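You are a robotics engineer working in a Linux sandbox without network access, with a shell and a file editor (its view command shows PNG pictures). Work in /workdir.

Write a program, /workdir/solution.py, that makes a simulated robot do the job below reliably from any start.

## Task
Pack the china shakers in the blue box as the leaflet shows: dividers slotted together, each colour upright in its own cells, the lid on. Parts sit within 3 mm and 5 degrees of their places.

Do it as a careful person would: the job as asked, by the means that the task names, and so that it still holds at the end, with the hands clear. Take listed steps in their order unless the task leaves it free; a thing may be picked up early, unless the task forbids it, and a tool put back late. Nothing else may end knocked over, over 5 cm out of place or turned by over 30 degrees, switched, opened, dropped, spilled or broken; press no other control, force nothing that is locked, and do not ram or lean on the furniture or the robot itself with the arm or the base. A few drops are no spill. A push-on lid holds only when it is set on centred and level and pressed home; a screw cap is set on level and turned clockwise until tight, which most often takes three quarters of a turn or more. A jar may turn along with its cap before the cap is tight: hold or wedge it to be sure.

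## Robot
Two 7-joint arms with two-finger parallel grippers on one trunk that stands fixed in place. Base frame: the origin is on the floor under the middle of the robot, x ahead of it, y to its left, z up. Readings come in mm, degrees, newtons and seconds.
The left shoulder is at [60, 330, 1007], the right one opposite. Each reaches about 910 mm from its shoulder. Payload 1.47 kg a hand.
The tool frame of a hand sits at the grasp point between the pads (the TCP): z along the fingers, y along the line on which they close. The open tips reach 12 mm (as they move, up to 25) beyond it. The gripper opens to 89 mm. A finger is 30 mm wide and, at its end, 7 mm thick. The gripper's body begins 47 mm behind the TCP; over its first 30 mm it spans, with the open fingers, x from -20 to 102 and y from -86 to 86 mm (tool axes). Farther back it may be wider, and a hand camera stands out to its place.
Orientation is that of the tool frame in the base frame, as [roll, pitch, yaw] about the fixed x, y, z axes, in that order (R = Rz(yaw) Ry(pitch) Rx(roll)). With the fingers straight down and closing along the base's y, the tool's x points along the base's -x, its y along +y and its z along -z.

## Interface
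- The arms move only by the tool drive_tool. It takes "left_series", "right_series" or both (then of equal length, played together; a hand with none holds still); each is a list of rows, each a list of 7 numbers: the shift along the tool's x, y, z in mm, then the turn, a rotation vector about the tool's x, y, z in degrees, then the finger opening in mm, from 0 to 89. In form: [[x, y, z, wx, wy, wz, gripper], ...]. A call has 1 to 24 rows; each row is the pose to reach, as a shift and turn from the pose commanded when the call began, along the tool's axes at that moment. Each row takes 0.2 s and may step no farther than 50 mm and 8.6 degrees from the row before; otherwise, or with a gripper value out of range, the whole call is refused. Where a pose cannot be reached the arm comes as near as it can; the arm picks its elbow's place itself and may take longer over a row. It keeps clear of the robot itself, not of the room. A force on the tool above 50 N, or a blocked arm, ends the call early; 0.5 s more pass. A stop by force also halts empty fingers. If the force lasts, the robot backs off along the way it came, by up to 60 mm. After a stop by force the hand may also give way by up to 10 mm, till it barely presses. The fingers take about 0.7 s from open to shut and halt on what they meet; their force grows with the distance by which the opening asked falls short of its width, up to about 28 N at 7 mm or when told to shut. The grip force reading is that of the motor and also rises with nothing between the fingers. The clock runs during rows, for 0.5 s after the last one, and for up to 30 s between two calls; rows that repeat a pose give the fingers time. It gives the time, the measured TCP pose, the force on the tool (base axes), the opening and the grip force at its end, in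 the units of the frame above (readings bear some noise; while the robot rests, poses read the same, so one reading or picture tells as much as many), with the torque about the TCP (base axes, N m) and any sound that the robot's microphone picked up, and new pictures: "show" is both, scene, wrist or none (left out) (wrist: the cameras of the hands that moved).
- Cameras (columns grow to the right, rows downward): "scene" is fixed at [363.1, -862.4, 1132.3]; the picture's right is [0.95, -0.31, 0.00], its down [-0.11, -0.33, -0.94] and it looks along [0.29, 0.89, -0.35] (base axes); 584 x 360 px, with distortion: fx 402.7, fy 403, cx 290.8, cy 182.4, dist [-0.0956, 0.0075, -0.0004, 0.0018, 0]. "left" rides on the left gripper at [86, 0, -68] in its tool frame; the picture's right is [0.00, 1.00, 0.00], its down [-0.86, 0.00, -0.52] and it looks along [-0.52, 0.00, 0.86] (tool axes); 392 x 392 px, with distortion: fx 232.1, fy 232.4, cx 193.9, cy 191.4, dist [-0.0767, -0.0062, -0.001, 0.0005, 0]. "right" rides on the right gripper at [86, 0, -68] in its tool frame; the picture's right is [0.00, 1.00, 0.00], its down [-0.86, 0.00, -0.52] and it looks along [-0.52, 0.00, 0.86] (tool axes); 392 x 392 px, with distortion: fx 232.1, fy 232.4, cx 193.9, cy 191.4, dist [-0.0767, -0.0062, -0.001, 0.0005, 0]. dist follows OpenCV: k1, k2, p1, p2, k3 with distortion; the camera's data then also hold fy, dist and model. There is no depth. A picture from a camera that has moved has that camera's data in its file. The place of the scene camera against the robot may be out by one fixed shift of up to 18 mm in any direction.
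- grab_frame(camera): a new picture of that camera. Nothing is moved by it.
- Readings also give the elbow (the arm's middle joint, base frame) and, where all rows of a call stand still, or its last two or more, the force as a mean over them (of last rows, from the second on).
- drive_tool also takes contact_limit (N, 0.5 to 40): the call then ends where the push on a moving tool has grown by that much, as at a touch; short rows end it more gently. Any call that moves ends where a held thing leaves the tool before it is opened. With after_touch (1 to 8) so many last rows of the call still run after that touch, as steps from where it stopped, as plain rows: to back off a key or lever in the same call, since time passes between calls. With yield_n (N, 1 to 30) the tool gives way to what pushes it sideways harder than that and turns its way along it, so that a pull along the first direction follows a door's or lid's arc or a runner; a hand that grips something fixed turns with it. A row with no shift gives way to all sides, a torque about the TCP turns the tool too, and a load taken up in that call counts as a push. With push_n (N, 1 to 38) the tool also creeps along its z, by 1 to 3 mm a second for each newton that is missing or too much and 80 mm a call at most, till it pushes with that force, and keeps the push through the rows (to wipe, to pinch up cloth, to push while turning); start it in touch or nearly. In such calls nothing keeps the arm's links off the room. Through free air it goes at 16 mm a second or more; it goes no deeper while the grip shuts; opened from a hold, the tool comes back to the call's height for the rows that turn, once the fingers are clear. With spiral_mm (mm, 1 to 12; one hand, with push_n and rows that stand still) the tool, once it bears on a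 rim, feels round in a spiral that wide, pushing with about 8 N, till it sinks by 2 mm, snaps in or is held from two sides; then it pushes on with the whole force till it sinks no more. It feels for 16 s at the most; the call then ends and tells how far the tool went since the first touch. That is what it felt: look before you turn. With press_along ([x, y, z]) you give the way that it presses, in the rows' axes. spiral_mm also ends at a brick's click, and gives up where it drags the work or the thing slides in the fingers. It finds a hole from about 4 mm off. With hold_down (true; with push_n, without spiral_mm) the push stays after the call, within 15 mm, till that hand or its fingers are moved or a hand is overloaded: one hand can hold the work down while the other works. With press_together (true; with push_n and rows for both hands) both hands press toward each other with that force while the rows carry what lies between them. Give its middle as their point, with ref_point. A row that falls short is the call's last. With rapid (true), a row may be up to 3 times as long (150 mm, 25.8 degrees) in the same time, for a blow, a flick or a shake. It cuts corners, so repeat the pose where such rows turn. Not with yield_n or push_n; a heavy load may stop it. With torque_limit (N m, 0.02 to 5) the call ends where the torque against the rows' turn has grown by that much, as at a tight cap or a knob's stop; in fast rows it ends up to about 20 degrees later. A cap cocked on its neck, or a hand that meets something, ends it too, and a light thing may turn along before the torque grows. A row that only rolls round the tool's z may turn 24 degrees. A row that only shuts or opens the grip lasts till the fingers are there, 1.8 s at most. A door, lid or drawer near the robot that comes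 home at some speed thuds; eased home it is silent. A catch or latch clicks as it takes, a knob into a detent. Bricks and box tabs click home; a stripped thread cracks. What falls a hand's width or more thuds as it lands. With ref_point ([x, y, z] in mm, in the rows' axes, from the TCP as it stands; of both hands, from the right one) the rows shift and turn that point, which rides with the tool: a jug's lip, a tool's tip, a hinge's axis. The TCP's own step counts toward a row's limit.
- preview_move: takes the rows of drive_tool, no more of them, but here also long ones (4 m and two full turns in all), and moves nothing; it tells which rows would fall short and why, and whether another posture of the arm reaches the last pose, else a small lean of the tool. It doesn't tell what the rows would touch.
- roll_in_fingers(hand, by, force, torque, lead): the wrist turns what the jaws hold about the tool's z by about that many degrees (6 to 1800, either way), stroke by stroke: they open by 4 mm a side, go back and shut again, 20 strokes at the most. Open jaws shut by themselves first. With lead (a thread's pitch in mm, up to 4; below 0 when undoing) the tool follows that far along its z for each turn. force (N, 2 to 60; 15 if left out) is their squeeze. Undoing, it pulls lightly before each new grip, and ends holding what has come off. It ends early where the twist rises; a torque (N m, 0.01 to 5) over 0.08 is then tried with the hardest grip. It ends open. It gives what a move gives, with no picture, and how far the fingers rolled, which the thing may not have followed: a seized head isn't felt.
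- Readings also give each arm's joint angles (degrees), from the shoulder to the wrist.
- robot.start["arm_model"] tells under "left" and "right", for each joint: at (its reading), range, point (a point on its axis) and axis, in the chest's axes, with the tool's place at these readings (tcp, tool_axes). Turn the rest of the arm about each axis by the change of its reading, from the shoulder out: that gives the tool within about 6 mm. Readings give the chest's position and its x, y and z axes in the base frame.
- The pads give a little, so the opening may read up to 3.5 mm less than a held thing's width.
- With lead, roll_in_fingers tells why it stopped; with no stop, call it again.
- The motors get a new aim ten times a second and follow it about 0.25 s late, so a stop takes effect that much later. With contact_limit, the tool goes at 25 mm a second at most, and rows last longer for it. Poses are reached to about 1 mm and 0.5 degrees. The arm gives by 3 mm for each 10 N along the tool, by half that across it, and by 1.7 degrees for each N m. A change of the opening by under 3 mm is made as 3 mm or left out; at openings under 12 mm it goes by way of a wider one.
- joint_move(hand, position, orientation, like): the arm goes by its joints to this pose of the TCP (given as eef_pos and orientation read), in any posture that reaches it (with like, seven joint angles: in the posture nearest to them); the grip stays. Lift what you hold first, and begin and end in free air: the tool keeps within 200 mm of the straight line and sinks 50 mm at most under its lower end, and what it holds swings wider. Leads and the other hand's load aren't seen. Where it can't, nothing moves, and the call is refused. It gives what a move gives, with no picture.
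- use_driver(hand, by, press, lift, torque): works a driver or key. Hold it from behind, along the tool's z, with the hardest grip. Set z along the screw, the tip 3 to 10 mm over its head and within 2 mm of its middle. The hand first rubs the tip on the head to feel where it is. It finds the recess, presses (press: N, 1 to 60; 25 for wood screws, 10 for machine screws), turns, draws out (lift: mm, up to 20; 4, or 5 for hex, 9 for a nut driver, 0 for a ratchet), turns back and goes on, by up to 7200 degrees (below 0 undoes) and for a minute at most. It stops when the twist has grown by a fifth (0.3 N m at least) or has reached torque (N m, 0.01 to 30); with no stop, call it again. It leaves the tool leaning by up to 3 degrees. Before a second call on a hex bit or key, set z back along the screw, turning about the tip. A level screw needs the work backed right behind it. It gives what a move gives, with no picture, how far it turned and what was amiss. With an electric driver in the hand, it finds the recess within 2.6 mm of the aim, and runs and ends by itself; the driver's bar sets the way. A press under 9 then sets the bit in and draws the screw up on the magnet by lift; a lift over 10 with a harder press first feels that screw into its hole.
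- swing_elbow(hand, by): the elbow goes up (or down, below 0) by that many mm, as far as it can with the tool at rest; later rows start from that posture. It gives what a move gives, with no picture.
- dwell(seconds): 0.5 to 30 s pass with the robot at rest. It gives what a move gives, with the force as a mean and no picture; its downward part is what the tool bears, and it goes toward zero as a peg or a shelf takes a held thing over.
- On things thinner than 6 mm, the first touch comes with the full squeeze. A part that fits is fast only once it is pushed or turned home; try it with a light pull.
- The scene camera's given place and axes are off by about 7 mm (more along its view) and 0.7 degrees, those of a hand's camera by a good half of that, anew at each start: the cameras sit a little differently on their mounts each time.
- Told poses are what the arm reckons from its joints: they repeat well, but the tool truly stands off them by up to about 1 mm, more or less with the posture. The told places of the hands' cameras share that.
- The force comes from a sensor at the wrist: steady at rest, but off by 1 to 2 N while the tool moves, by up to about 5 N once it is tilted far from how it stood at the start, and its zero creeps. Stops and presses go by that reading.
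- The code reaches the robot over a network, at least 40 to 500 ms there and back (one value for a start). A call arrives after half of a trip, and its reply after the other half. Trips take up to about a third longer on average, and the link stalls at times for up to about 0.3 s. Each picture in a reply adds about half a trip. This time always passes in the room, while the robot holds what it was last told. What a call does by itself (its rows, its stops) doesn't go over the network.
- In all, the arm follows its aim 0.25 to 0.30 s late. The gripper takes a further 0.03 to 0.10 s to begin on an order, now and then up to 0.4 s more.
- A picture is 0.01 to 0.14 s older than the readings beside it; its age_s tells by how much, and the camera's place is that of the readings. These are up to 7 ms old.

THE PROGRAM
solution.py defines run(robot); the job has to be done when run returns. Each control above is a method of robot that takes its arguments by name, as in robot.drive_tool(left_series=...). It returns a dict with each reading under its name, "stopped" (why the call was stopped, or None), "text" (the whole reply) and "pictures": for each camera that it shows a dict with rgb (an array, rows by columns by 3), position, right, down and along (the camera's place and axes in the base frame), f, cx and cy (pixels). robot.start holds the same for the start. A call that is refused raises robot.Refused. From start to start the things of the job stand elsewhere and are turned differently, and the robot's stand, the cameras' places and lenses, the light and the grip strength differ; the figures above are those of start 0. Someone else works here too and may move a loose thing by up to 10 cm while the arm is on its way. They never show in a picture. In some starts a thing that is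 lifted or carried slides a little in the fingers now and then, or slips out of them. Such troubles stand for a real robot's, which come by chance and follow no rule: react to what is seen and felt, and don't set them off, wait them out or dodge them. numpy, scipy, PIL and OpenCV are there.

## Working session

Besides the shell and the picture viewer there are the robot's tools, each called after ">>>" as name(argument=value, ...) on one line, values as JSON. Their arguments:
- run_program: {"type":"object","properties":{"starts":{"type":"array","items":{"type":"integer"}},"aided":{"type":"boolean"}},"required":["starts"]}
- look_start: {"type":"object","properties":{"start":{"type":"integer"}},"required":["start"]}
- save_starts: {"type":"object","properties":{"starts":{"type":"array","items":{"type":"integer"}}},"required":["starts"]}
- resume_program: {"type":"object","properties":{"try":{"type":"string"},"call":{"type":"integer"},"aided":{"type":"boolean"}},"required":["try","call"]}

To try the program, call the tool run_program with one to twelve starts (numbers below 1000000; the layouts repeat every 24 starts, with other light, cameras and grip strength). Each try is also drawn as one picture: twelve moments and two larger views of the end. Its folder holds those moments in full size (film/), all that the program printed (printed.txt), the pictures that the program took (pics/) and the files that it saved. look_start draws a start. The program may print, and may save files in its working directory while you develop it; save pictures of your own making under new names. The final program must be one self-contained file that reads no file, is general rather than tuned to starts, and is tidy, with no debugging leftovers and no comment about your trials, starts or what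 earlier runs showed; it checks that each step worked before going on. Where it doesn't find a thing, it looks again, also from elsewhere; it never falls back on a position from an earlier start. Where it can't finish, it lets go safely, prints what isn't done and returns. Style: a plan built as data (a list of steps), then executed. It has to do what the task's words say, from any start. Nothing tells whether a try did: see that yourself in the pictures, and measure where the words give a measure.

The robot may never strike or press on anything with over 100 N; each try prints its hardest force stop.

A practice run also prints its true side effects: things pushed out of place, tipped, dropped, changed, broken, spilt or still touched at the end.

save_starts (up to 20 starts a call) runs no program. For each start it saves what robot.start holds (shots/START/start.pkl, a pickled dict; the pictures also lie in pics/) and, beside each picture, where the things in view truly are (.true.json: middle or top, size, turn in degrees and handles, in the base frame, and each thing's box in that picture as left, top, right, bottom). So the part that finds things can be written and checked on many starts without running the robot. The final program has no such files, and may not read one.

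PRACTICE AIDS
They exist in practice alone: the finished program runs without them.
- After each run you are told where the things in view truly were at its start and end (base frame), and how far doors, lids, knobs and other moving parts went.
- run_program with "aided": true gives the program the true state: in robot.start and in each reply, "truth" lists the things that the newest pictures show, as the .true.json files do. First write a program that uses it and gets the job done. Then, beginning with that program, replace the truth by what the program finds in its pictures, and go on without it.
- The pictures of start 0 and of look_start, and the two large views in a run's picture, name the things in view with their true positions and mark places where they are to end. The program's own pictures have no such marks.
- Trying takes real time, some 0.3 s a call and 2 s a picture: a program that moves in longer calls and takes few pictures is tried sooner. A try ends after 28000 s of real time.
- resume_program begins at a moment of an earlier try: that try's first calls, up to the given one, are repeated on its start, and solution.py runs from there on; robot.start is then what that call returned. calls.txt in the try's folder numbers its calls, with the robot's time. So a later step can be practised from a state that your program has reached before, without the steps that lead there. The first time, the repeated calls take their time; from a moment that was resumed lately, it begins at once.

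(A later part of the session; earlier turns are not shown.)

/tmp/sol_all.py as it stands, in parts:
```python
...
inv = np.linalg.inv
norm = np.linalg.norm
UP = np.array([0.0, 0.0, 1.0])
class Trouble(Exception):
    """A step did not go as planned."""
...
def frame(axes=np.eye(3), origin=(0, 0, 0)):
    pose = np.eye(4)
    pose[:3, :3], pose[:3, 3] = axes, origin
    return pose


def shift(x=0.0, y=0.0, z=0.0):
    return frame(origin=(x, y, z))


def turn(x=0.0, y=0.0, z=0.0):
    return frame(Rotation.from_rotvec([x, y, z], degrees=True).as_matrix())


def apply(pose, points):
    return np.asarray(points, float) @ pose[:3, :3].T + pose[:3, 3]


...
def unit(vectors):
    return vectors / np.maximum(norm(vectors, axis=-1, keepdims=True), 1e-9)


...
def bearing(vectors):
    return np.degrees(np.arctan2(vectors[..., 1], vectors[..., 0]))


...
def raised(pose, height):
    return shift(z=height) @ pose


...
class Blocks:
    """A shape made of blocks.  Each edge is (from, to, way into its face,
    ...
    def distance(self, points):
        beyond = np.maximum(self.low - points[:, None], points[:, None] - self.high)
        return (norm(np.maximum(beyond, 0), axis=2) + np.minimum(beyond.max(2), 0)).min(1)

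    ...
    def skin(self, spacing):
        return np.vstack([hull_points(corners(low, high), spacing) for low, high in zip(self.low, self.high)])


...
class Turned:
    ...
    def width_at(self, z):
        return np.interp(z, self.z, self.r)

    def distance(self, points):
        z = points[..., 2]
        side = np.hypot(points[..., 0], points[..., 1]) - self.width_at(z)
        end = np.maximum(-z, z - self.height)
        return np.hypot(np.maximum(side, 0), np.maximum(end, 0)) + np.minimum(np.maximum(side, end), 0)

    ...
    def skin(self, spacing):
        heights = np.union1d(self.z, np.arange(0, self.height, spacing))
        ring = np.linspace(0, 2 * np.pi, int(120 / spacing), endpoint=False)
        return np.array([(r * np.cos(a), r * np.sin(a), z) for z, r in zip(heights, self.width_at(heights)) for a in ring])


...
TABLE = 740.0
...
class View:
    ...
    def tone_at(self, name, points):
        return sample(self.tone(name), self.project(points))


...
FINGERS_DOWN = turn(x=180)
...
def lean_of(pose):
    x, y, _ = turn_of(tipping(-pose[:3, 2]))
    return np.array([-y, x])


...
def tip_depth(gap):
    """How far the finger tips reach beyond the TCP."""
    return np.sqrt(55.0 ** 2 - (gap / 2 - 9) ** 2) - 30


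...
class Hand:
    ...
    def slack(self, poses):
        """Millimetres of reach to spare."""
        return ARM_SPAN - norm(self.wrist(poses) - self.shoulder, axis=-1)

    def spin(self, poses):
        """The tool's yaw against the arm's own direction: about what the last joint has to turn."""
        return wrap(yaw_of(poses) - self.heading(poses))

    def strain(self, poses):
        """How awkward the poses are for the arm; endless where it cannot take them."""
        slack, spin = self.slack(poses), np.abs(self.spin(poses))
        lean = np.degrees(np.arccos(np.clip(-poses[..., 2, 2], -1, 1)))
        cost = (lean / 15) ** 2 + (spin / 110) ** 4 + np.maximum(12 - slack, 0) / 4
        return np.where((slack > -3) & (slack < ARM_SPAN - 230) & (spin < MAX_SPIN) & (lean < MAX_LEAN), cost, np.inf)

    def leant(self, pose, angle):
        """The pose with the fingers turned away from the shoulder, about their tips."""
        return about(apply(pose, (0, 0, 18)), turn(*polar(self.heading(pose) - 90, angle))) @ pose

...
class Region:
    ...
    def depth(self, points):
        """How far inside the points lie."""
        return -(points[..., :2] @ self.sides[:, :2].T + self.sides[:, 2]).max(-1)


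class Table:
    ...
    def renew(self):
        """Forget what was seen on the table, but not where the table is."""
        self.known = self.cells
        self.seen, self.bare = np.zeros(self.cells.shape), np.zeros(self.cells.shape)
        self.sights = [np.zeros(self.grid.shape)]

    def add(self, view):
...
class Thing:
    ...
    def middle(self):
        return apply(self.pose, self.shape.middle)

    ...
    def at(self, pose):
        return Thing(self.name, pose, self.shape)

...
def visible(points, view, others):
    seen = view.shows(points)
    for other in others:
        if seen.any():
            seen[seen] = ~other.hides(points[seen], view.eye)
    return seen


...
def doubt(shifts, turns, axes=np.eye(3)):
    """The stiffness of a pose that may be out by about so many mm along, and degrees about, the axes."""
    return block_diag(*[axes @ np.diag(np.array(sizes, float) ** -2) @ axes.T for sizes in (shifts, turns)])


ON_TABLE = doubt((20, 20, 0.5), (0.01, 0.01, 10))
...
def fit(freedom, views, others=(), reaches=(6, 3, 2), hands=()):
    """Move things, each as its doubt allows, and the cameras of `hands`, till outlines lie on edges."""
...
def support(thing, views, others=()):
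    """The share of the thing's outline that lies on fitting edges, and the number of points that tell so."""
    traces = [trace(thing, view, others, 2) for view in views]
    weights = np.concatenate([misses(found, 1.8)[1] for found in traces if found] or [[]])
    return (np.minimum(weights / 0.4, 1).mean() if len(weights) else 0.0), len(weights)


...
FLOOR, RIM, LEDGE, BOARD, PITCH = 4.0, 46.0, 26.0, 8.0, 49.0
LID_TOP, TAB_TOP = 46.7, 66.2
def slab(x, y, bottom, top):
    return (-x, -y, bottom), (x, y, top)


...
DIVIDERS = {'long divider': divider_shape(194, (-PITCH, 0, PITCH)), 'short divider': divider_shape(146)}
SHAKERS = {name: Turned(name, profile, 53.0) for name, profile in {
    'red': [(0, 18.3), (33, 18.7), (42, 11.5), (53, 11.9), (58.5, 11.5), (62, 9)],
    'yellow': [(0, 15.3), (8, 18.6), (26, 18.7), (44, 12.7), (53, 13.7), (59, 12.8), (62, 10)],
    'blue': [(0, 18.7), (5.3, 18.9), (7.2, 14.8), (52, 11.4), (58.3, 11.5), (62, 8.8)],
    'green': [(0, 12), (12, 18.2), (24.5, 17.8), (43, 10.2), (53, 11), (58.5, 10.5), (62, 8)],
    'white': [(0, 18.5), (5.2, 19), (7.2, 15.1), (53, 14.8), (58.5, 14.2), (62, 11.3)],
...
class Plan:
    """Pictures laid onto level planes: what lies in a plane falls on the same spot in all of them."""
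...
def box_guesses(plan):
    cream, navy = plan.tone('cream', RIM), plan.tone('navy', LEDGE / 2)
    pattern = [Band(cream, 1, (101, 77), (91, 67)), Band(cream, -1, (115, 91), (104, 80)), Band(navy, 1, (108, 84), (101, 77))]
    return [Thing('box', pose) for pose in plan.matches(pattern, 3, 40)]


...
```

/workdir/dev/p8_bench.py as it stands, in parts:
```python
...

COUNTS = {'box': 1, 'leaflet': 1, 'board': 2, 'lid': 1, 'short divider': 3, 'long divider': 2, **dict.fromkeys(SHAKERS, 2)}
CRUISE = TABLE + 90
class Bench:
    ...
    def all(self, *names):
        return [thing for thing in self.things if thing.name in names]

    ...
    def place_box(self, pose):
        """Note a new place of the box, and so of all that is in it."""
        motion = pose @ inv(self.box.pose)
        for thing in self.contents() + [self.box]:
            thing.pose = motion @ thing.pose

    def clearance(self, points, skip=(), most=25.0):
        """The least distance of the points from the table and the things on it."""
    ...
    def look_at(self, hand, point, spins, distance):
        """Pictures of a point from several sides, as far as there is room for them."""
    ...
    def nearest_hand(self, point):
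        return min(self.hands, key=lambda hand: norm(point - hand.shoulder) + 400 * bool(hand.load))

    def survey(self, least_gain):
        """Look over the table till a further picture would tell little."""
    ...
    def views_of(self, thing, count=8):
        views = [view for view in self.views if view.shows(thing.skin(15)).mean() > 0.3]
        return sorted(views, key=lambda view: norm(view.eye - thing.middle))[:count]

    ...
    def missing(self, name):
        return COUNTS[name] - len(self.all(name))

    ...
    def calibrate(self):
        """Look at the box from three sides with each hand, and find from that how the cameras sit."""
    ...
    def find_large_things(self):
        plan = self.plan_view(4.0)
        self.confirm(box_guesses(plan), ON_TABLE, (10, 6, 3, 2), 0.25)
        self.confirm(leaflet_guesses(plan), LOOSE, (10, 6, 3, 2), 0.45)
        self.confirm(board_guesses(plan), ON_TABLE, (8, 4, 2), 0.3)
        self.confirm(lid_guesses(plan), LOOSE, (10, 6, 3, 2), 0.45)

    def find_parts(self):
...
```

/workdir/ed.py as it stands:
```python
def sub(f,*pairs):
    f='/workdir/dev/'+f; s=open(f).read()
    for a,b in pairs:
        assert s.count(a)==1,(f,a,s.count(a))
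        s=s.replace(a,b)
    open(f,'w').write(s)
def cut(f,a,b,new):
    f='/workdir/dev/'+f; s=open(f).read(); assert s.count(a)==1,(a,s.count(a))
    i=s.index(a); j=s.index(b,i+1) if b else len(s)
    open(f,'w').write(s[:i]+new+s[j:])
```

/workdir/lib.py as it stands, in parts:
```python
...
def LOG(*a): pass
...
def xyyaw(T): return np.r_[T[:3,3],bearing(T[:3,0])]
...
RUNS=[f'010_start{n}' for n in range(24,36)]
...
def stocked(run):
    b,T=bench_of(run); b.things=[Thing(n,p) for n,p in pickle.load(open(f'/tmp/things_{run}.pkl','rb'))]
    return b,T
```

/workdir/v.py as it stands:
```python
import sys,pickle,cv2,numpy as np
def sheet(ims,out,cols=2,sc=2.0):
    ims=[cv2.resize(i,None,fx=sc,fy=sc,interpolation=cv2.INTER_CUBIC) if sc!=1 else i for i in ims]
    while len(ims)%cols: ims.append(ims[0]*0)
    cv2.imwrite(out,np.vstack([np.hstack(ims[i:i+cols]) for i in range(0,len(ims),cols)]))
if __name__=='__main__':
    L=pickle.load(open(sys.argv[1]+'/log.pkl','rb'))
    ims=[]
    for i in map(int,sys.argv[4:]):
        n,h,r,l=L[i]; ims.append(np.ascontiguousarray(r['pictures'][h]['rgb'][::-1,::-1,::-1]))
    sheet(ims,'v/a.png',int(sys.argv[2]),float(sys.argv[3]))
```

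```bash
cd /workdir; cat >> dev/p8_bench.py <<'E'

    def label_share(self, lid, side, views):
        """How much of the middle of a long side of the lid is pale, and how well that was seen."""
        points = apply(lid.pose, [(x, 81.5 * side, z) for x in range(-55, 56, 10) for z in (17, 23, 29)])
        pale, seen = 0.0, 0.0
        for view in views:
            facing = unit(view.eye - points) @ lid.pose[:3, 1] * side
            weights = visible(points, view, self.standing) * np.clip(facing - 0.2, 0, 0.3) / 0.3 / len(points)
            pale, seen = pale + weights @ view.tone_at('pale', points), seen + weights.sum()
        return pale / max(seen, 1e-6), seen

    def find_label(self, lid):
        """Turn the lid's frame so that its label is at the front, towards -y."""
        views = self.views_of(lid, 16)
        for spins in ((), (-140, 140), (-70, 70), (0,)):
            views += self.look_at(self.nearest_hand(lid.middle), lid.middle, spins, 300)
            (front, front_seen), (back, back_seen) = (self.label_share(lid, side, views) for side in (-1, 1))
            LOG('label', front, front_seen, back, back_seen)
            vote = (front - 0.3) * min(front_seen, 1) - (back - 0.3) * min(back_seen, 1)
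            if abs(vote) > 0.15:
                lid.pose = lid.pose @ turn(z=180 * (vote < 0))
                return
        raise Trouble("the lid's label is not to be seen")

    def face_box(self, before):
        """The box looks the same from both sides: its front is where it was, or else towards the robot."""
        back = self.box.pose[:3, 3] if before is None else before[:3, 1]
        self.box.pose = self.box.pose @ turn(z=180 * (self.box.pose[:2, 1] @ back[:2] < 0))

    def take_stock(self):
        """Find everything anew.  What is missing is looked for from further places."""
        if self.things:
            self.views = []
            self.table.renew()
        old_box = self.box if self.all('box') else None
        kept = [thing for thing in self.things if thing.packed or thing not in self.standing]
        for least_gain in (22, 9, 3):
            self.survey(least_gain)
            self.things = [thing for thing in kept if not thing.packed]
            self.find_large_things()
            if not self.all('box'):
                continue
            if not self.calibrated:
                self.calibrate()
                self.things = []
                self.find_large_things()
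            self.face_box(old_box and old_box.pose)
            for thing in kept:
                if thing.packed:
                    thing.pose = self.box.pose @ inv(old_box.pose) @ thing.pose
                    self.things.append(thing)
            old_box = self.box
            self.find_parts()
            LOG('stock', least_gain, {name: self.missing(name) for name in COUNTS if self.missing(name)})
            if not any(map(self.missing, COUNTS)):
                break
        if not self.all('box'):
            self.things = kept + [old_box] * bool(old_box)
            raise Trouble('the box is not to be seen')
        self.clips = self.clips or [Thing('clips', thing.pose, Blocks([slab(thing.shape.high[0, 0], 5, 0, 14)]))
                                    for thing in self.all(*DIVIDERS)]

    def find_box(self, hand):
        """Find the box near where it was."""
        before = self.box.pose
        for spins in ((hand.spin(hand.pose),), (-70, 70)):
            views = self.look_at(hand, self.box.middle, spins, 330)
            guesses = box_guesses(Plan(views, before[:2, 3] - 260, before[:2, 3] + 260, 4.0)) if views else []
            for box in guesses:
                loads = [hand.load] * bool(hand.load)
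                fit({box: ON_TABLE}, views, loads, (10, 6, 3, 2))
                share, count = support(box, views[-1:], loads)
                LOG('find_box', xyyaw(box.pose), share, count)
                if share > 0.5 and count > 60:
                    self.place_box(box.pose @ turn(z=180 * (box.pose[:3, 1] @ before[:3, 1] < 0)))
                    return
        raise Trouble('the box is no longer where it was')

    def measure_box(self, view):
        """Correct the box's place by one close picture; tells whether it is still there."""
        box = self.box.at(self.box.pose)
        others = [box] + [thing for thing in self.things if thing is not self.box]
        fit({box: doubt((5, 5, 1), (0.15, 0.15, 3))}, [view], others, (8, 5, 3, 2))
        share, count = support(box, [view], others)
        LOG('measure_box', xyyaw(box.pose) - xyyaw(self.box.pose), round(share, 2), count)
        if share < 0.5 or count < 30:
            return False
        self.place_box(box.pose)
        return True
E
cat > dev/p9_moves.py <<'E'


# --------------------------------------------------------------------------
# Choosing grasps and places
# --------------------------------------------------------------------------

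# A way to hold a part: the tool's pose in the part's frame, the part's width there, and the opening to come with.
Grasp = namedtuple('Grasp', 'pose width opening cost')

# How a kind of part is handled: its grasps, the turns that leave it as it is, how many degrees the fingers may
# be off when they shut, how far it goes down into its place, and the force that presses it home.
Handling = namedtuple('Handling', 'grasps turns give depth press')

# A part to be taken by a hand, with the tool's pose in the part's frame as it stands, and where it is to go.
Move = namedtuple('Move', 'cost hand part grasp turn goal')
NO_MOVE = Move(np.inf, *[None] * 5)


def pinch(point, lean, depth, width, room, cost=0.0):
    """The fingers reach `depth` beyond the point, leaning about the line on which they shut."""
    pose = shift(*point) @ turn(y=lean) @ FINGERS_DOWN @ shift(z=depth - tip_depth(width))
    return Grasp(pose, width, width + 2 * room, cost)


def head_grasps(shape):
    return [pinch((0, 0, 56), lean, 8 - abs(lean) / 12, 2 * shape.width_at(shape.band), 7) for lean in range(-36, 37, 6)]


def body_grasps(shape):
    return [pinch((0, 0, height), lean, 7, 2 * shape.width_at(height - 4), 8, abs(height - 24) / 8)
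            for height in (22, 30) for lean in range(-115, 116, 5) if abs(lean) > 25]


def divider_grasps(along):
    return [pinch((x, 0, 34), lean, 12 - abs(lean) / 4, 3, 5.5, abs(x - along[0]) / 20) for x in along for lean in range(-24, 25, 8)]


def tab_grasps():
    grasps = [pinch((0, 0, LID_TOP + 10), lean, 7 - abs(lean) / 4, 12, 8) for lean in range(-24, 25, 8)]
    return [grasp._replace(pose=turn(z=side) @ grasp.pose) for grasp in grasps for side in (-90, 90)]


ROUND, HALVES = range(0, 360, 15), (0, 180)
HANDLING = {'long divider': Handling(divider_grasps((12, -12)), HALVES, 8, RIM - FLOOR, 25),
            'short divider': Handling(divider_grasps((0,)), HALVES, 8, RIM - FLOOR, 25),
            'lid': Handling(tab_grasps(), (0,), 12, RIM - LEDGE, 38),
            **{name: Handling(head_grasps(shape), ROUND, 0, RIM - FLOOR, 0) for name, shape in SHAKERS.items()}}


def easiest(bench, hand, poses, costs, gap, skip, lift=0.0, bound=np.inf):
    """The cost and index of the tool pose that is easiest to reach, also `lift` higher, and has most room."""
    poses = np.array(poses)
    costs = costs + np.maximum(hand.strain(poses), hand.strain(raised(poses, lift)))
    best = bound, None
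    for k in np.argsort(costs)[:60]:
        if costs[k] >= best[0]:
            break
        room = min(bench.clearance(hand.skin(raised(poses[k], height), gap), skip, 8) for height in (0, 12))
        cost = costs[k] + (8 - room) ** 2 / 12 if room > 1 else np.inf
        if cost < best[0]:
            best = cost, k
    return best if best[1] is not None else (np.inf, None)


def best_pick(bench, hand, part, grasp, bound=np.inf):
    """The cost of taking the part so, and the turn about its z with which to do it."""
    handling = HANDLING[part.name]
    options = list(itertools.product(handling.turns, range(0, handling.give + 1, 2)))
    poses = [hand.leant(part.pose @ turn(z=angle) @ grasp.pose, give) for angle, give in options]
    skip = [part] + [clips for clips in bench.clips if part.name in DIVIDERS]
    cost, k = easiest(bench, hand, poses, np.array(options)[:, 1] / 2 + grasp.cost, grasp.opening, skip, 0, bound)
    return cost, None if k is None else options[k][0]


def release_gap(width):
    return max(width + 8, 14)


def best_seat(bench, hand, part, grasp, place, bound=np.inf):
    """The cost of putting the part in its place with this grasp, and its pose there in the box's frame."""
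    handling = HANDLING[part.name]
    seats = [place @ turn(z=angle) for angle in handling.turns]
    poses = [bench.box.pose @ seat @ grasp.pose for seat in seats]
    cost, k = easiest(bench, hand, poses, 0.0, release_gap(grasp.width), [part], handling.depth + 3, bound)
    return cost, None if k is None else seats[k]


def packing_move(bench, parts, place):
    """The easiest way to bring one of the parts straight to its place."""
    best = NO_MOVE
    for part, hand in itertools.product(parts, bench.hands):
        extra = part.tilt / 10 + (hand is not bench.active) + norm(part.middle - hand.shoulder) / 50
        for grasp in sorted(HANDLING[part.name].grasps, key=lambda grasp: grasp.pose[2, 2]):
            put, seat = best_seat(bench, hand, part, grasp, place, best.cost - extra)
            if seat is not None:
                take, angle = best_pick(bench, hand, part, grasp, best.cost - extra - put)
                if angle is not None:
                    best = Move(extra + put + take, hand, part, grasp, angle, seat)
    return best


def free_spots(bench, part, keep_out, room):
    """Level places with so much room around them, and their costs: the less room, the more."""
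    spots = bench.table.grid[::2, ::2].reshape(-1, 3)
    spots = spots[bench.table.top.depth(spots) > 40 + room / 2]
    level = np.ones(len(spots), bool)
    for board in bench.all('board'):
        inside = (board.shape.high[0, :2] - np.abs(apply(inv(board.pose), spots)[:, :2])).min(1)
        spots[inside > 0, 2] = TABLE + BOARD
        level &= np.abs(inside) > room * 0.7
    others = [thing for thing in bench.standing + bench.clips + keep_out if thing is not part and thing.name != 'board']
    free = np.min([thing.distance(spots + 12 * UP) for thing in others], axis=0)
    chosen = level & (free > room) & (norm((spots - bench.box.middle)[:, :2], axis=1) > 90)
    return spots[chosen], np.maximum(70 - free[chosen], 0) / 15


def best_set_down(bench, hand, part, grasp, poses, costs, bound=np.inf):
    """The cost of setting the part down in the easiest of these poses, and that pose."""
    cost, k = easiest(bench, hand, poses @ grasp.pose, costs, release_gap(grasp.width), [part], 15, bound)
    return cost, None if k is None else poses[k]


def spot_poses(bench, part, spots, costs, tilts):
    """Poses of a shaker resting at the spots, with these tilts and any yaw."""
    ways = [turn(z=yaw) @ turn(y=tilt) @ shift(*-part.shape.middle) for tilt in tilts for yaw in ROUND]
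    ways = np.array([raised(way, -apply(way, part.shape.skin(5))[:, 2].min()) for way in ways])
    poses = np.array([shift(*spot) @ ways for spot in spots]).reshape(-1, 4, 4)
    return poses, np.add.outer(costs, np.repeat(np.abs(np.subtract(tilts, tilts[0])) / 3, len(ROUND))).ravel()


def standing_move(bench, part, spots, costs):
    """The easiest way to stand a shaker upright at one of the spots."""
    best = NO_MOVE
    poses, costs = spot_poses(bench, part, spots, costs, (0, -9, 9))
    grasps = HANDLING[part.name].grasps + body_grasps(part.shape) * bool(part.tilt > 25)
    for hand, grasp in itertools.product(bench.hands if len(poses) else (), grasps):
        least = (costs + hand.strain(poses @ grasp.pose)).min()
        take, angle = best_pick(bench, hand, part, grasp, best.cost - least) if least < best.cost else (np.inf, None)
        if angle is not None:
            put, goal = best_set_down(bench, hand, part, grasp, poses, costs, best.cost - take)
            if goal is not None:
                best = Move(take + put, hand, part, grasp, angle, goal)
    return best


def laying_move(bench, part, keep_out):
    """A way to lay a shaker down elsewhere, so that it can be stood up from there."""
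    spots, costs = free_spots(bench, part, keep_out, 45)
    costs = costs + np.abs(norm(spots[:, None] - bench.table.shoulders, axis=2) - 620).min(1) / 30
    order = np.argsort(costs)[:8]
    bench.things.remove(part)
    try:
        for spot, heading in itertools.product(spots[order], range(0, 360, 45)):
            lying = part.at(shift(*spot) @ turn(z=heading) @ turn(y=95) @ shift(*-part.shape.middle))
            lying.pose = raised(lying.pose, spot[2] - lying.skin(5)[:, 2].min())
            goals = np.array([lying.pose @ turn(z=angle) for angle in HALVES])
            best = NO_MOVE
            for hand, grasp in itertools.product(bench.hands, body_grasps(part.shape)):
                put, goal = best_set_down(bench, hand, part, grasp, goals, 0.0, best.cost)
                take, angle = best_pick(bench, hand, part, grasp, best.cost - put) if goal is not None else (np.inf, None)
                if angle is not None:
                    best = Move(take + put, hand, part, grasp, angle, goal)
            if best.hand and standing_move(bench, lying, spot[None], np.zeros(1)).hand:
                return best
    finally:
        bench.things.append(part)
    return NO_MOVE


def relay_move(bench, part, keep_out=()):
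    """A way to get a shaker upright, at a free spot from where it can be packed."""
    packer = bench.nearest_hand(bench.box.middle)
    spots, costs = free_spots(bench, part, list(keep_out), 35)
    reach = min(hand_distance for hand_distance in (norm(spots[:, :2] - hand.shoulder[:2], axis=1) for hand in [packer]))
    costs = costs + np.maximum(reach - 690, 0) / 15 + norm(spots - part.middle, axis=1) / 150
    move = standing_move(bench, part, spots, costs)
    return move if move.hand or part.tilt < 25 else laying_move(bench, part, list(keep_out))
E
python - <<'E'
from ed import *
sub('p9_moves.py',("""    packer = bench.nearest_hand(bench.box.middle)
    spots, costs = free_spots(bench, part, list(keep_out), 35)
    reach = min(hand_distance for hand_distance in (norm(spots[:, :2] - hand.shoulder[:2], axis=1) for hand in [packer]))
""","""    packers = [hand for hand in bench.hands if norm((bench.box.middle - hand.shoulder)[:2]) < 715]
    spots, costs = free_spots(bench, part, list(keep_out), 35)
    reach = np.min([norm((spots - hand.shoulder)[:, :2], axis=1) for hand in packers or bench.hands], axis=0)
"""))
E
cat > t.py <<'E'
from lib import *
for r in RUNS[int(sys.argv[1])::2]:
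    b,T=stocked(r); print(r)
    for x in list(b.things):
        if x.name in SHAKERS and x.tilt>25:
            t=time.time(); m=relay_move(b,x); s=f'  {x.name} {x.middle.round()} tilt {x.tilt:.0f} head {bearing(x.pose[:3,2]):.0f}: {time.time()-t:.0f}s '
            if m.hand:
                P=x.pose@turn(z=m.turn)@m.grasp.pose; Q=m.goal@m.grasp.pose; h=m.hand
                s+=f'{m.cost:.1f} {h.side} pick {lean_of(P).round()} spin {h.spin(P):.0f} slack {h.slack(P):.0f} -> {m.goal[:3,3].round()} tilt {x.at(m.goal).tilt:.0f} lean {lean_of(Q).round()} spin {h.spin(Q):.0f} slack {h.slack(Q):.0f} h {apply(m.grasp.pose,(0,0,14))[2]:.0f}'
            print(s)
E
export OMP_NUM_THREADS=1 OPENBLAS_NUM_THREADS=1; time (python t.py 0 > /tmp/o0 & python t.py 1 > /tmp/o1; wait); cat /tmp/o0 /tmp/o1 | sed 's/np.float64//g'
```

```text
010_start24
  black [ 582. -437.  757.] tilt 107 head -99: 2s 1.0 right pick [1. 7.] spin -89 slack 183 -> [ 569. -480.  760.] tilt 95 lean [ 5. -0.] spin 16 slack 187 h 21
  red [499. -78. 761.] tilt 91 head 174: 1s 20.4 left pick [41. -4.] spin 37 slack 225 -> [563. 217. 743.] tilt 9 lean [-29.  29.] spin -32 slack 36 h 24
010_start26
010_start28
010_start30
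  black [ 562. -434.  755.] tilt 98 head -86: 4s 0.5 right pick [-0.  3.] spin -75 slack 203 -> [ 569. -480.  760.] tilt 95 lean [ 0. -0.] spin 16 slack 165 h 22
010_start32
  black [ 856. -387.  760.] tilt 95 head -14: 1s 3.9 right pick [20. -5.] spin -10 slack 14 -> [ 569. -480.  760.] tilt 95 lean [20. -0.] spin 16 slack 247 h 21
010_start34
010_start25
  blue [776. -32. 755.] tilt 97 head 88: 7s 4.4 right pick [15.  3.] spin 68 slack 10 -> [ 569. -480.  759.] tilt 95 lean [ 5. -0.] spin 16 slack 187 h 21
010_start27
  black [ 582. -431.  758.] tilt 93 head -95: 4s 0.6 right pick [-0. -2.] spin -85 slack 187 -> [ 569. -480.  760.] tilt 95 lean [ 0. -0.] spin 16 slack 165 h 22
010_start29
010_start31
010_start33
  blue [733. -52. 755.] tilt 98 head 87: 2s 6.7 left pick [15. -9.] spin 118 slack 12 -> [529. 580. 759.] tilt 95 lean [-5. -0.] spin -27 slack 144 h 22
010_start35
  white [ 795. -352.  757.] tilt 91 head -90: 10s 3.3 right pick [15.  1.] spin 91 slack 47 -> [ 642. -238.  767.] tilt 95 lean [4. 4.] spin 37 slack 163 h 22
  black [ 628. -390.  759.] tilt 96 head -89: 2s 0.6 right pick [-0.  1.] spin -83 slack 146 -> [ 589. -340.  760.] tilt 95 lean [ 0. -0.] spin 1 slack 166 h 22
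  green [656.  21. 757.] tilt 100 head 106: 2s 2.6 left pick [ 1. -5.] spin 134 slack 55 -> [549. 620. 760.] tilt 95 lean [ 0. -0.] spin -30 slack 129 h 22
  red [508.   2. 760.] tilt 89 head 139: 1s 18.8 left pick [ 30. -26.] spin -5 slack 290 -> [578. -64. 751.] tilt 9 lean [21. 36.] spin -82 slack 21 h 24
real	0m31.819s
user	0m43.956s
sys	0m0.689s
```

```bash
cd /workdir && wc -l dev/*.py && cat dev/p1_geometry.py dev/p2_view.py
```

```text
  225 dev/p1_geometry.py
  124 dev/p2_view.py
  216 dev/p3_hand.py
   78 dev/p4_table.py
  179 dev/p5_fit.py
   62 dev/p6_shapes.py
  136 dev/p7_find.py
  298 dev/p8_bench.py
  177 dev/p9_moves.py
   47 dev/x1.py
   70 dev/x2.py
   19 dev/x3.py
   51 dev/xlib.py
 1682 total
import functools
import itertools
from collections import namedtuple

import cv2
import numpy as np
from scipy import ndimage
from scipy.linalg import block_diag
from scipy.spatial import ConvexHull
from scipy.spatial.transform import Rotation

inv = np.linalg.inv
norm = np.linalg.norm
UP = np.array([0.0, 0.0, 1.0])


class Trouble(Exception):
    """A step did not go as planned."""


# --------------------------------------------------------------------------
# Poses: 4 x 4 matrices in mm, angles in degrees
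# --------------------------------------------------------------------------

def frame(axes=np.eye(3), origin=(0, 0, 0)):
    pose = np.eye(4)
    pose[:3, :3], pose[:3, 3] = axes, origin
    return pose


def shift(x=0.0, y=0.0, z=0.0):
    return frame(origin=(x, y, z))


def turn(x=0.0, y=0.0, z=0.0):
    return frame(Rotation.from_rotvec([x, y, z], degrees=True).as_matrix())


def apply(pose, points):
    return np.asarray(points, float) @ pose[:3, :3].T + pose[:3, 3]


def turn_of(pose):
    return Rotation.from_matrix(pose[:3, :3]).as_rotvec(degrees=True)


def unit(vectors):
    return vectors / np.maximum(norm(vectors, axis=-1, keepdims=True), 1e-9)


def wrap(angle):
    return (angle + 180) % 360 - 180


def bearing(vectors):
    return np.degrees(np.arctan2(vectors[..., 1], vectors[..., 0]))


def polar(angle, length=1.0):
    return length * np.array([np.cos(np.radians(angle)), np.sin(np.radians(angle))])


def angle_between(a, b):
    return np.degrees(np.arccos(np.clip(unit(a) @ unit(b), -1, 1)))


def tipping(axis):
    """The least turn that takes the vertical to this axis."""
    hinge = np.cross(UP, axis)
    return turn(*unit(hinge) * angle_between(UP, axis))


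def about(point, motion):
    return shift(*point) @ motion @ shift(*-point)


def raised(pose, height):
    return shift(z=height) @ pose


def apart(a, b):
    """Distance and angle between two poses."""
    return norm(a[:3, 3] - b[:3, 3]), norm(turn_of(inv(a) @ b))


def corners(low, high):
    return np.array(list(itertools.product(*zip(low, high))), float)


# --------------------------------------------------------------------------
# Shapes: each gives distances, what it hides, and the outline to look for
# --------------------------------------------------------------------------

Outline = namedtuple('Outline', 'points tangents inward tones')


class Blocks:
    """A shape made of blocks.  Each edge is (from, to, way into its face,
    normal of that face, normal of the next face if only seen as a silhouette, tone)."""

    def __init__(self, blocks, edges=(), spacing=5.0):
        self.low, self.high = (np.array(side, float) for side in zip(*blocks))
        self.middle = (self.low.min(0) + self.high.max(0)) / 2
        self.radius = norm(self.high.max(0) - self.middle)
        rows, self.tones = [], []
        for start, end, inward, facing, beyond, tone in edges:
            count = max(2, int(norm(end - start) / spacing))
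            for part in (np.arange(count) + 0.5) / count:
                rows.append([start + part * (end - start), unit(end - start), inward, facing, beyond])
                self.tones.append(tone)
        self.edges, self.tones = np.array(rows, float).reshape(-1, 5, 3), np.array(self.tones)

    def distance(self, points):
        beyond = np.maximum(self.low - points[:, None], points[:, None] - self.high)
        return (norm(np.maximum(beyond, 0), axis=2) + np.minimum(beyond.max(2), 0)).min(1)

    def hides(self, points, eye):
        rays = points - eye
        rays = np.where(np.abs(rays) < 1e-6, 1e-6, rays)[:, None]
        a, b = (self.low + 0.2 - eye) / rays, (self.high - 0.2 - eye) / rays
        enter, leave = np.minimum(a, b).max(2), np.maximum(a, b).min(2)
        return ((enter < leave) & (enter < 1) & (leave > 0)).any(1)

    def outline(self, eye):
        points, tangents, inward, facing, beyond = self.edges.transpose(1, 0, 2)
        sight = unit(eye - points)
        seen = ((sight * facing).sum(1) > 0.1) & ((sight * beyond).sum(1) <= 0)
        seen[seen] = ~self.hides(points[seen] + 0.3 * facing[seen], eye)
        return Outline(points[seen], tangents[seen], inward[seen], self.tones[seen])

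    @functools.lru_cache(None)
    def skin(self, spacing):
        return np.vstack([hull_points(corners(low, high), spacing) for low, high in zip(self.low, self.high)])


def face_edges(low, high, axis, side, tone, silhouette=True, hole=False):
    """The four edges of one face of a block, or of a hole in a face."""
    axes, ends = np.eye(3), np.array([low, high], float)
    edges = []
    for across, end in itertools.product([k for k in range(3) if k != axis], (0, 1)):
        start, stop = ends.copy()
        start[axis] = stop[axis] = ends[side, axis]
        start[across] = stop[across] = ends[end, across]
        outward = axes[across] * (2 * end - 1)
        edges.append((start, stop, outward if hole else -outward, axes[axis] * (2 * side - 1),
                      outward * silhouette, tone))
    return edges


def block_edges(low, high, tone):
    return [edge for axis in range(3) for side in (0, 1) for edge in face_edges(low, high, axis, side, tone)]


def hull_points(eight, spacing):
    """Points all over the faces of a six-sided body."""
    body = eight.reshape(2, 2, 2, 3)
    counts = [2 + int(norm(np.diff(body, axis=k), axis=-1).max() / spacing) for k in range(3)]
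    grid = np.stack(np.meshgrid(*[np.linspace(0, 1, n) for n in counts], indexing='ij'), -1).reshape(-1, 3)
    grid = grid[((grid == 0) | (grid == 1)).any(1)]
    a, b, c = np.stack([1 - grid, grid], -1).transpose(1, 0, 2)
    return np.einsum('ni,nj,nk,ijkd->nd', a, b, c, body)


class Turned:
    """A shape that is round about its z, given by (height, radius) from the foot up, with a gold band."""

    def __init__(self, tone, profile, band):
        self.tone, self.band = tone, band
        self.z, self.r = np.array(profile, float).T
        self.height = self.z[-1]
        self.middle = UP * self.height / 2
        self.radius = np.hypot(self.r, self.z - self.height / 2).max()
        slopes = unit(np.stack([np.diff(self.z), -np.diff(self.r)], 1))
        self.normals = np.vstack([[0, -1], slopes, [0, 1]])

    def width_at(self, z):
        return np.interp(z, self.z, self.r)

    def distance(self, points):
        z = points[..., 2]
        side = np.hypot(points[..., 0], points[..., 1]) - self.width_at(z)
        end = np.maximum(-z, z - self.height)
        return np.hypot(np.maximum(side, 0), np.maximum(end, 0)) + np.minimum(np.maximum(side, end), 0)

    def pierced(self, points, eye, beyond):
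        rays = unit(points - eye)
        depths = (rays @ (self.middle - eye))[:, None] + np.linspace(-self.radius, self.radius, 41)
        inside = self.distance(eye + depths[..., None] * rays[:, None]) < -0.3
        return (inside & (beyond | (depths < norm(points - eye, axis=1)[:, None]))).any(1)

    def hides(self, points, eye):
        return self.pierced(points, eye, False)

    def outline(self, eye):
        far, towards = max(np.hypot(*eye[:2]), 1e-6), np.arctan2(eye[1], eye[0])
        rows = []
        ring = np.radians(np.arange(4, 360, 8)) + towards
        for k, (z, r) in enumerate(zip(self.z, self.r)):
            below, above = self.normals[k], self.normals[k + 1]
            sight = np.stack([far * np.cos(ring - towards) - r, np.full(len(ring), eye[2] - z)], 1)
            if below[0] * above[1] > below[1] * above[0]:
                rim = (sight @ below) * (sight @ above) < 0
                rows += [(a, r, z, 1, 0, 0, *unit(below + above)) for a in ring[rim]]
            if k + 1 < len(self.z):
                cosine = (r - above[1] * (eye[2] - z) / above[0]) / far
                heights = np.arange(z + 1, self.z[k + 1] - 0.5, 2.0) if abs(cosine) < 1 else ()
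                rows += [(towards + side * np.arccos(cosine), self.width_at(h), h, 0, -above[1], above[0], *above)
                         for h in heights for side in (-1, 1)]
        a, r, z, t_round, t_out, t_up, n_out, n_up = np.array(rows).reshape(-1, 8).T[..., None]
        out = np.hstack([np.cos(a), np.sin(a), 0 * a])
        points = r * out + z * UP
        tangents = t_round * np.cross(UP, out) + t_out * out + t_up * UP
        seen = ~self.pierced(points, eye, True)
        sides = points[seen], tangents[seen], -(n_out * out + n_up * UP)[seen], np.full(seen.sum(), self.tone)
        out = np.stack([np.cos(ring), np.sin(ring), 0 * ring], 1)
        points = self.width_at(self.band) * out + self.band * UP
        seen = (unit(eye - points) * out).sum(1) > 0.6
        band = points[seen], np.cross(UP, out[seen]), np.tile(UP, (seen.sum(), 1)), np.full(seen.sum(), 'gold')
        return Outline(*map(np.concatenate, zip(sides, band)))

    @functools.lru_cache(None)
    def skin(self, spacing):
        heights = np.union1d(self.z, np.arange(0, self.height, spacing))
        ring = np.linspace(0, 2 * np.pi, int(120 / spacing), endpoint=False)
        return np.array([(r * np.cos(a), r * np.sin(a), z) for z, r in zip(heights, self.width_at(heights)) for a in ring])


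# --------------------------------------------------------------------------
# Pictures
# --------------------------------------------------------------------------

TABLE = 740.0
MOUNT = shift(86.5, 0, -67.8) @ turn(y=-31.13) @ turn(z=90)

# Ranges of brightness, green against red and blue against green, measured against the table top.
TONES = {
    'table': ((-0.5, 0.5), (-0.04, 0.04), (-0.06, 0.06)),
    'red': ((-1.6, 0.4), (-3.0, -0.62), (-0.52, 0.2)),
    'yellow': ((-1.0, 0.7), (-0.48, -0.1), (-3.0, -0.66)),
    'blue': ((-1.15, 0.4), (-0.3, 0.45), (0.26, 2.0)),
    'green': ((-1.5, 0.3), (-0.1, 2.0), (-2.0, -0.22)),
    'white': ((-0.25, 2.0), (-0.2, -0.05), (-0.17, 0.14)),
    'black': ((-4.0, -0.42), (-0.42, 0.03), (-0.42, 0.18)),
    'cream': ((-0.5, 2.0), (-0.18, -0.06), (-0.2, -0.03)),
    'pale': ((-0.6, 2.0), (-0.22, -0.02), (-0.22, 0.1)),
    'navy': ((-4.0, -0.45), (0.06, 0.8), (0.04, 0.42)),
    'wood': ((-2.5, 0.5), (-0.55, -0.2), (-0.68, -0.17)),
    'card': ((-2.5, -0.4), (-0.58, -0.22), (-0.7, -0.17)),
    'gold': ((-1.5, 1.0), (-0.6, -0.1), (-1.5, -0.25)),
    'tab': ((-2.0, -0.3), (-0.75, -0.3), (-0.22, 0.05)),
}


def camera_pose(picture):
    axes = np.array([picture['right'], picture['down'], picture['along']], float).T
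    return frame(Rotation.from_matrix(axes).as_matrix(), picture['position'])


def sample(image, pixels):
    """The image's values at pixel places of any shape."""
    flat = pixels.reshape(-1, 2).astype(np.float32)
    padded = np.vstack([flat, np.zeros((256 - len(flat) % 256, 2), np.float32)]).reshape(-1, 256, 2)
    values = cv2.remap(image, padded, None, cv2.INTER_LINEAR, borderValue=0)
    return values.reshape(-1, *image.shape[2:])[:len(flat)].reshape(pixels.shape[:-1] + image.shape[2:])


def shades(rgb, blur):
    """Brightness, green against red, and blue against green, as logarithms."""
    red, green, blue = np.log(cv2.GaussianBlur(rgb, (0, 0), blur) + 4).transpose(2, 0, 1)
    return np.dstack([(red + green + blue) / 3, green - red, blue - green])


class Lens:
    def __init__(self, picture):
        self.focal = np.array([picture['f'], picture.get('fy', picture['f'])])
        self.centre = np.array([picture['cx'], picture['cy']])
        self.distortion = picture.get('dist', np.zeros(5))
        self.size = picture['rgb'].shape[:2]

    def project(self, points):
        """Pixel places of points given in the camera's frame; far outside for those behind it."""
        flat = points[..., :2] / np.maximum(points[..., 2:], 1e-3)
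        flat = flat / np.maximum(norm(flat, axis=-1, keepdims=True) / 1.65, 1)
        x, y = flat[..., 0], flat[..., 1]
        k1, k2, p1, p2, k3 = self.distortion
        r2 = x * x + y * y
        scale = 1 + r2 * (k1 + r2 * (k2 + r2 * k3))
        bent = np.stack([x * scale + 2 * p1 * x * y + p2 * (r2 + 2 * x * x),
                         y * scale + 2 * p2 * x * y + p1 * (r2 + 2 * y * y)], -1)
        return np.where(points[..., 2:] > 5, bent * self.focal + self.centre, -1000.0)


class View:
    """One picture of a hand's camera."""

    def __init__(self, hand, picture):
        self.hand, self.gap = hand, hand.gap
        self.told = camera_pose(picture)
        self.rgb = picture['rgb'].astype(np.float32)
        self.open = hand.open_field()
        self.shades = (shades(self.rgb, 0.7) - self.table_shade()).astype(np.float32)
        self.tones = {}

    def table_shade(self):
        """The table top's colour, which all others are measured against: a little greener than the gripper."""
        smooth = shades(self.rgb, 1.5)
        housing = np.median(smooth[-12:-2, 150:-150].reshape(-1, 3), axis=0)
        shade = self.hand.table_shade
        if shade is None:
            shade = np.array([4.85, housing[1] + 0.08, -0.035])
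        pixels = smooth[::3, ::3][self.open[::3, ::3] > 0]
        pixels = pixels[np.abs(pixels[:, 0] - 4.85) < 0.55]
        for width in (0.04, 0.035, 0.025, 0.025):
            alike = pixels[norm((pixels[:, 1:] - shade[1:]) * (1, 0.6), axis=1) < width]
            if len(alike) < 250:
                return shade
            shade = np.median(alike, axis=0)
        self.hand.table_shade = shade
        return shade

    @property
    def pose(self):
        return shift(*self.hand.offset) @ self.told @ self.hand.fix

    @property
    def tool(self):
        return shift(*self.hand.offset) @ self.told @ inv(MOUNT)

    @property
    def eye(self):
        return self.pose[:3, 3]

    def project(self, points):
        return self.hand.lens.project(apply(inv(self.pose), points))

    def shows(self, points):
        return sample(self.open, self.project(points)) > 0.99

    def tone(self, name):
        """How well each pixel has this tone, from 0 to 1."""
        if name not in self.tones:
            low, high = np.array(TONES[name], np.float32).T
            soft = np.minimum((high - low) / 2, (0.2, 0.08, 0.08)).astype(np.float32)
            within = np.minimum(self.shades - low, high - self.shades) / soft + 0.5
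            self.tones[name] = within.clip(0, 1).min(2)
        return self.tones[name]

    def tone_at(self, name, points):
        return sample(self.tone(name), self.project(points))
```

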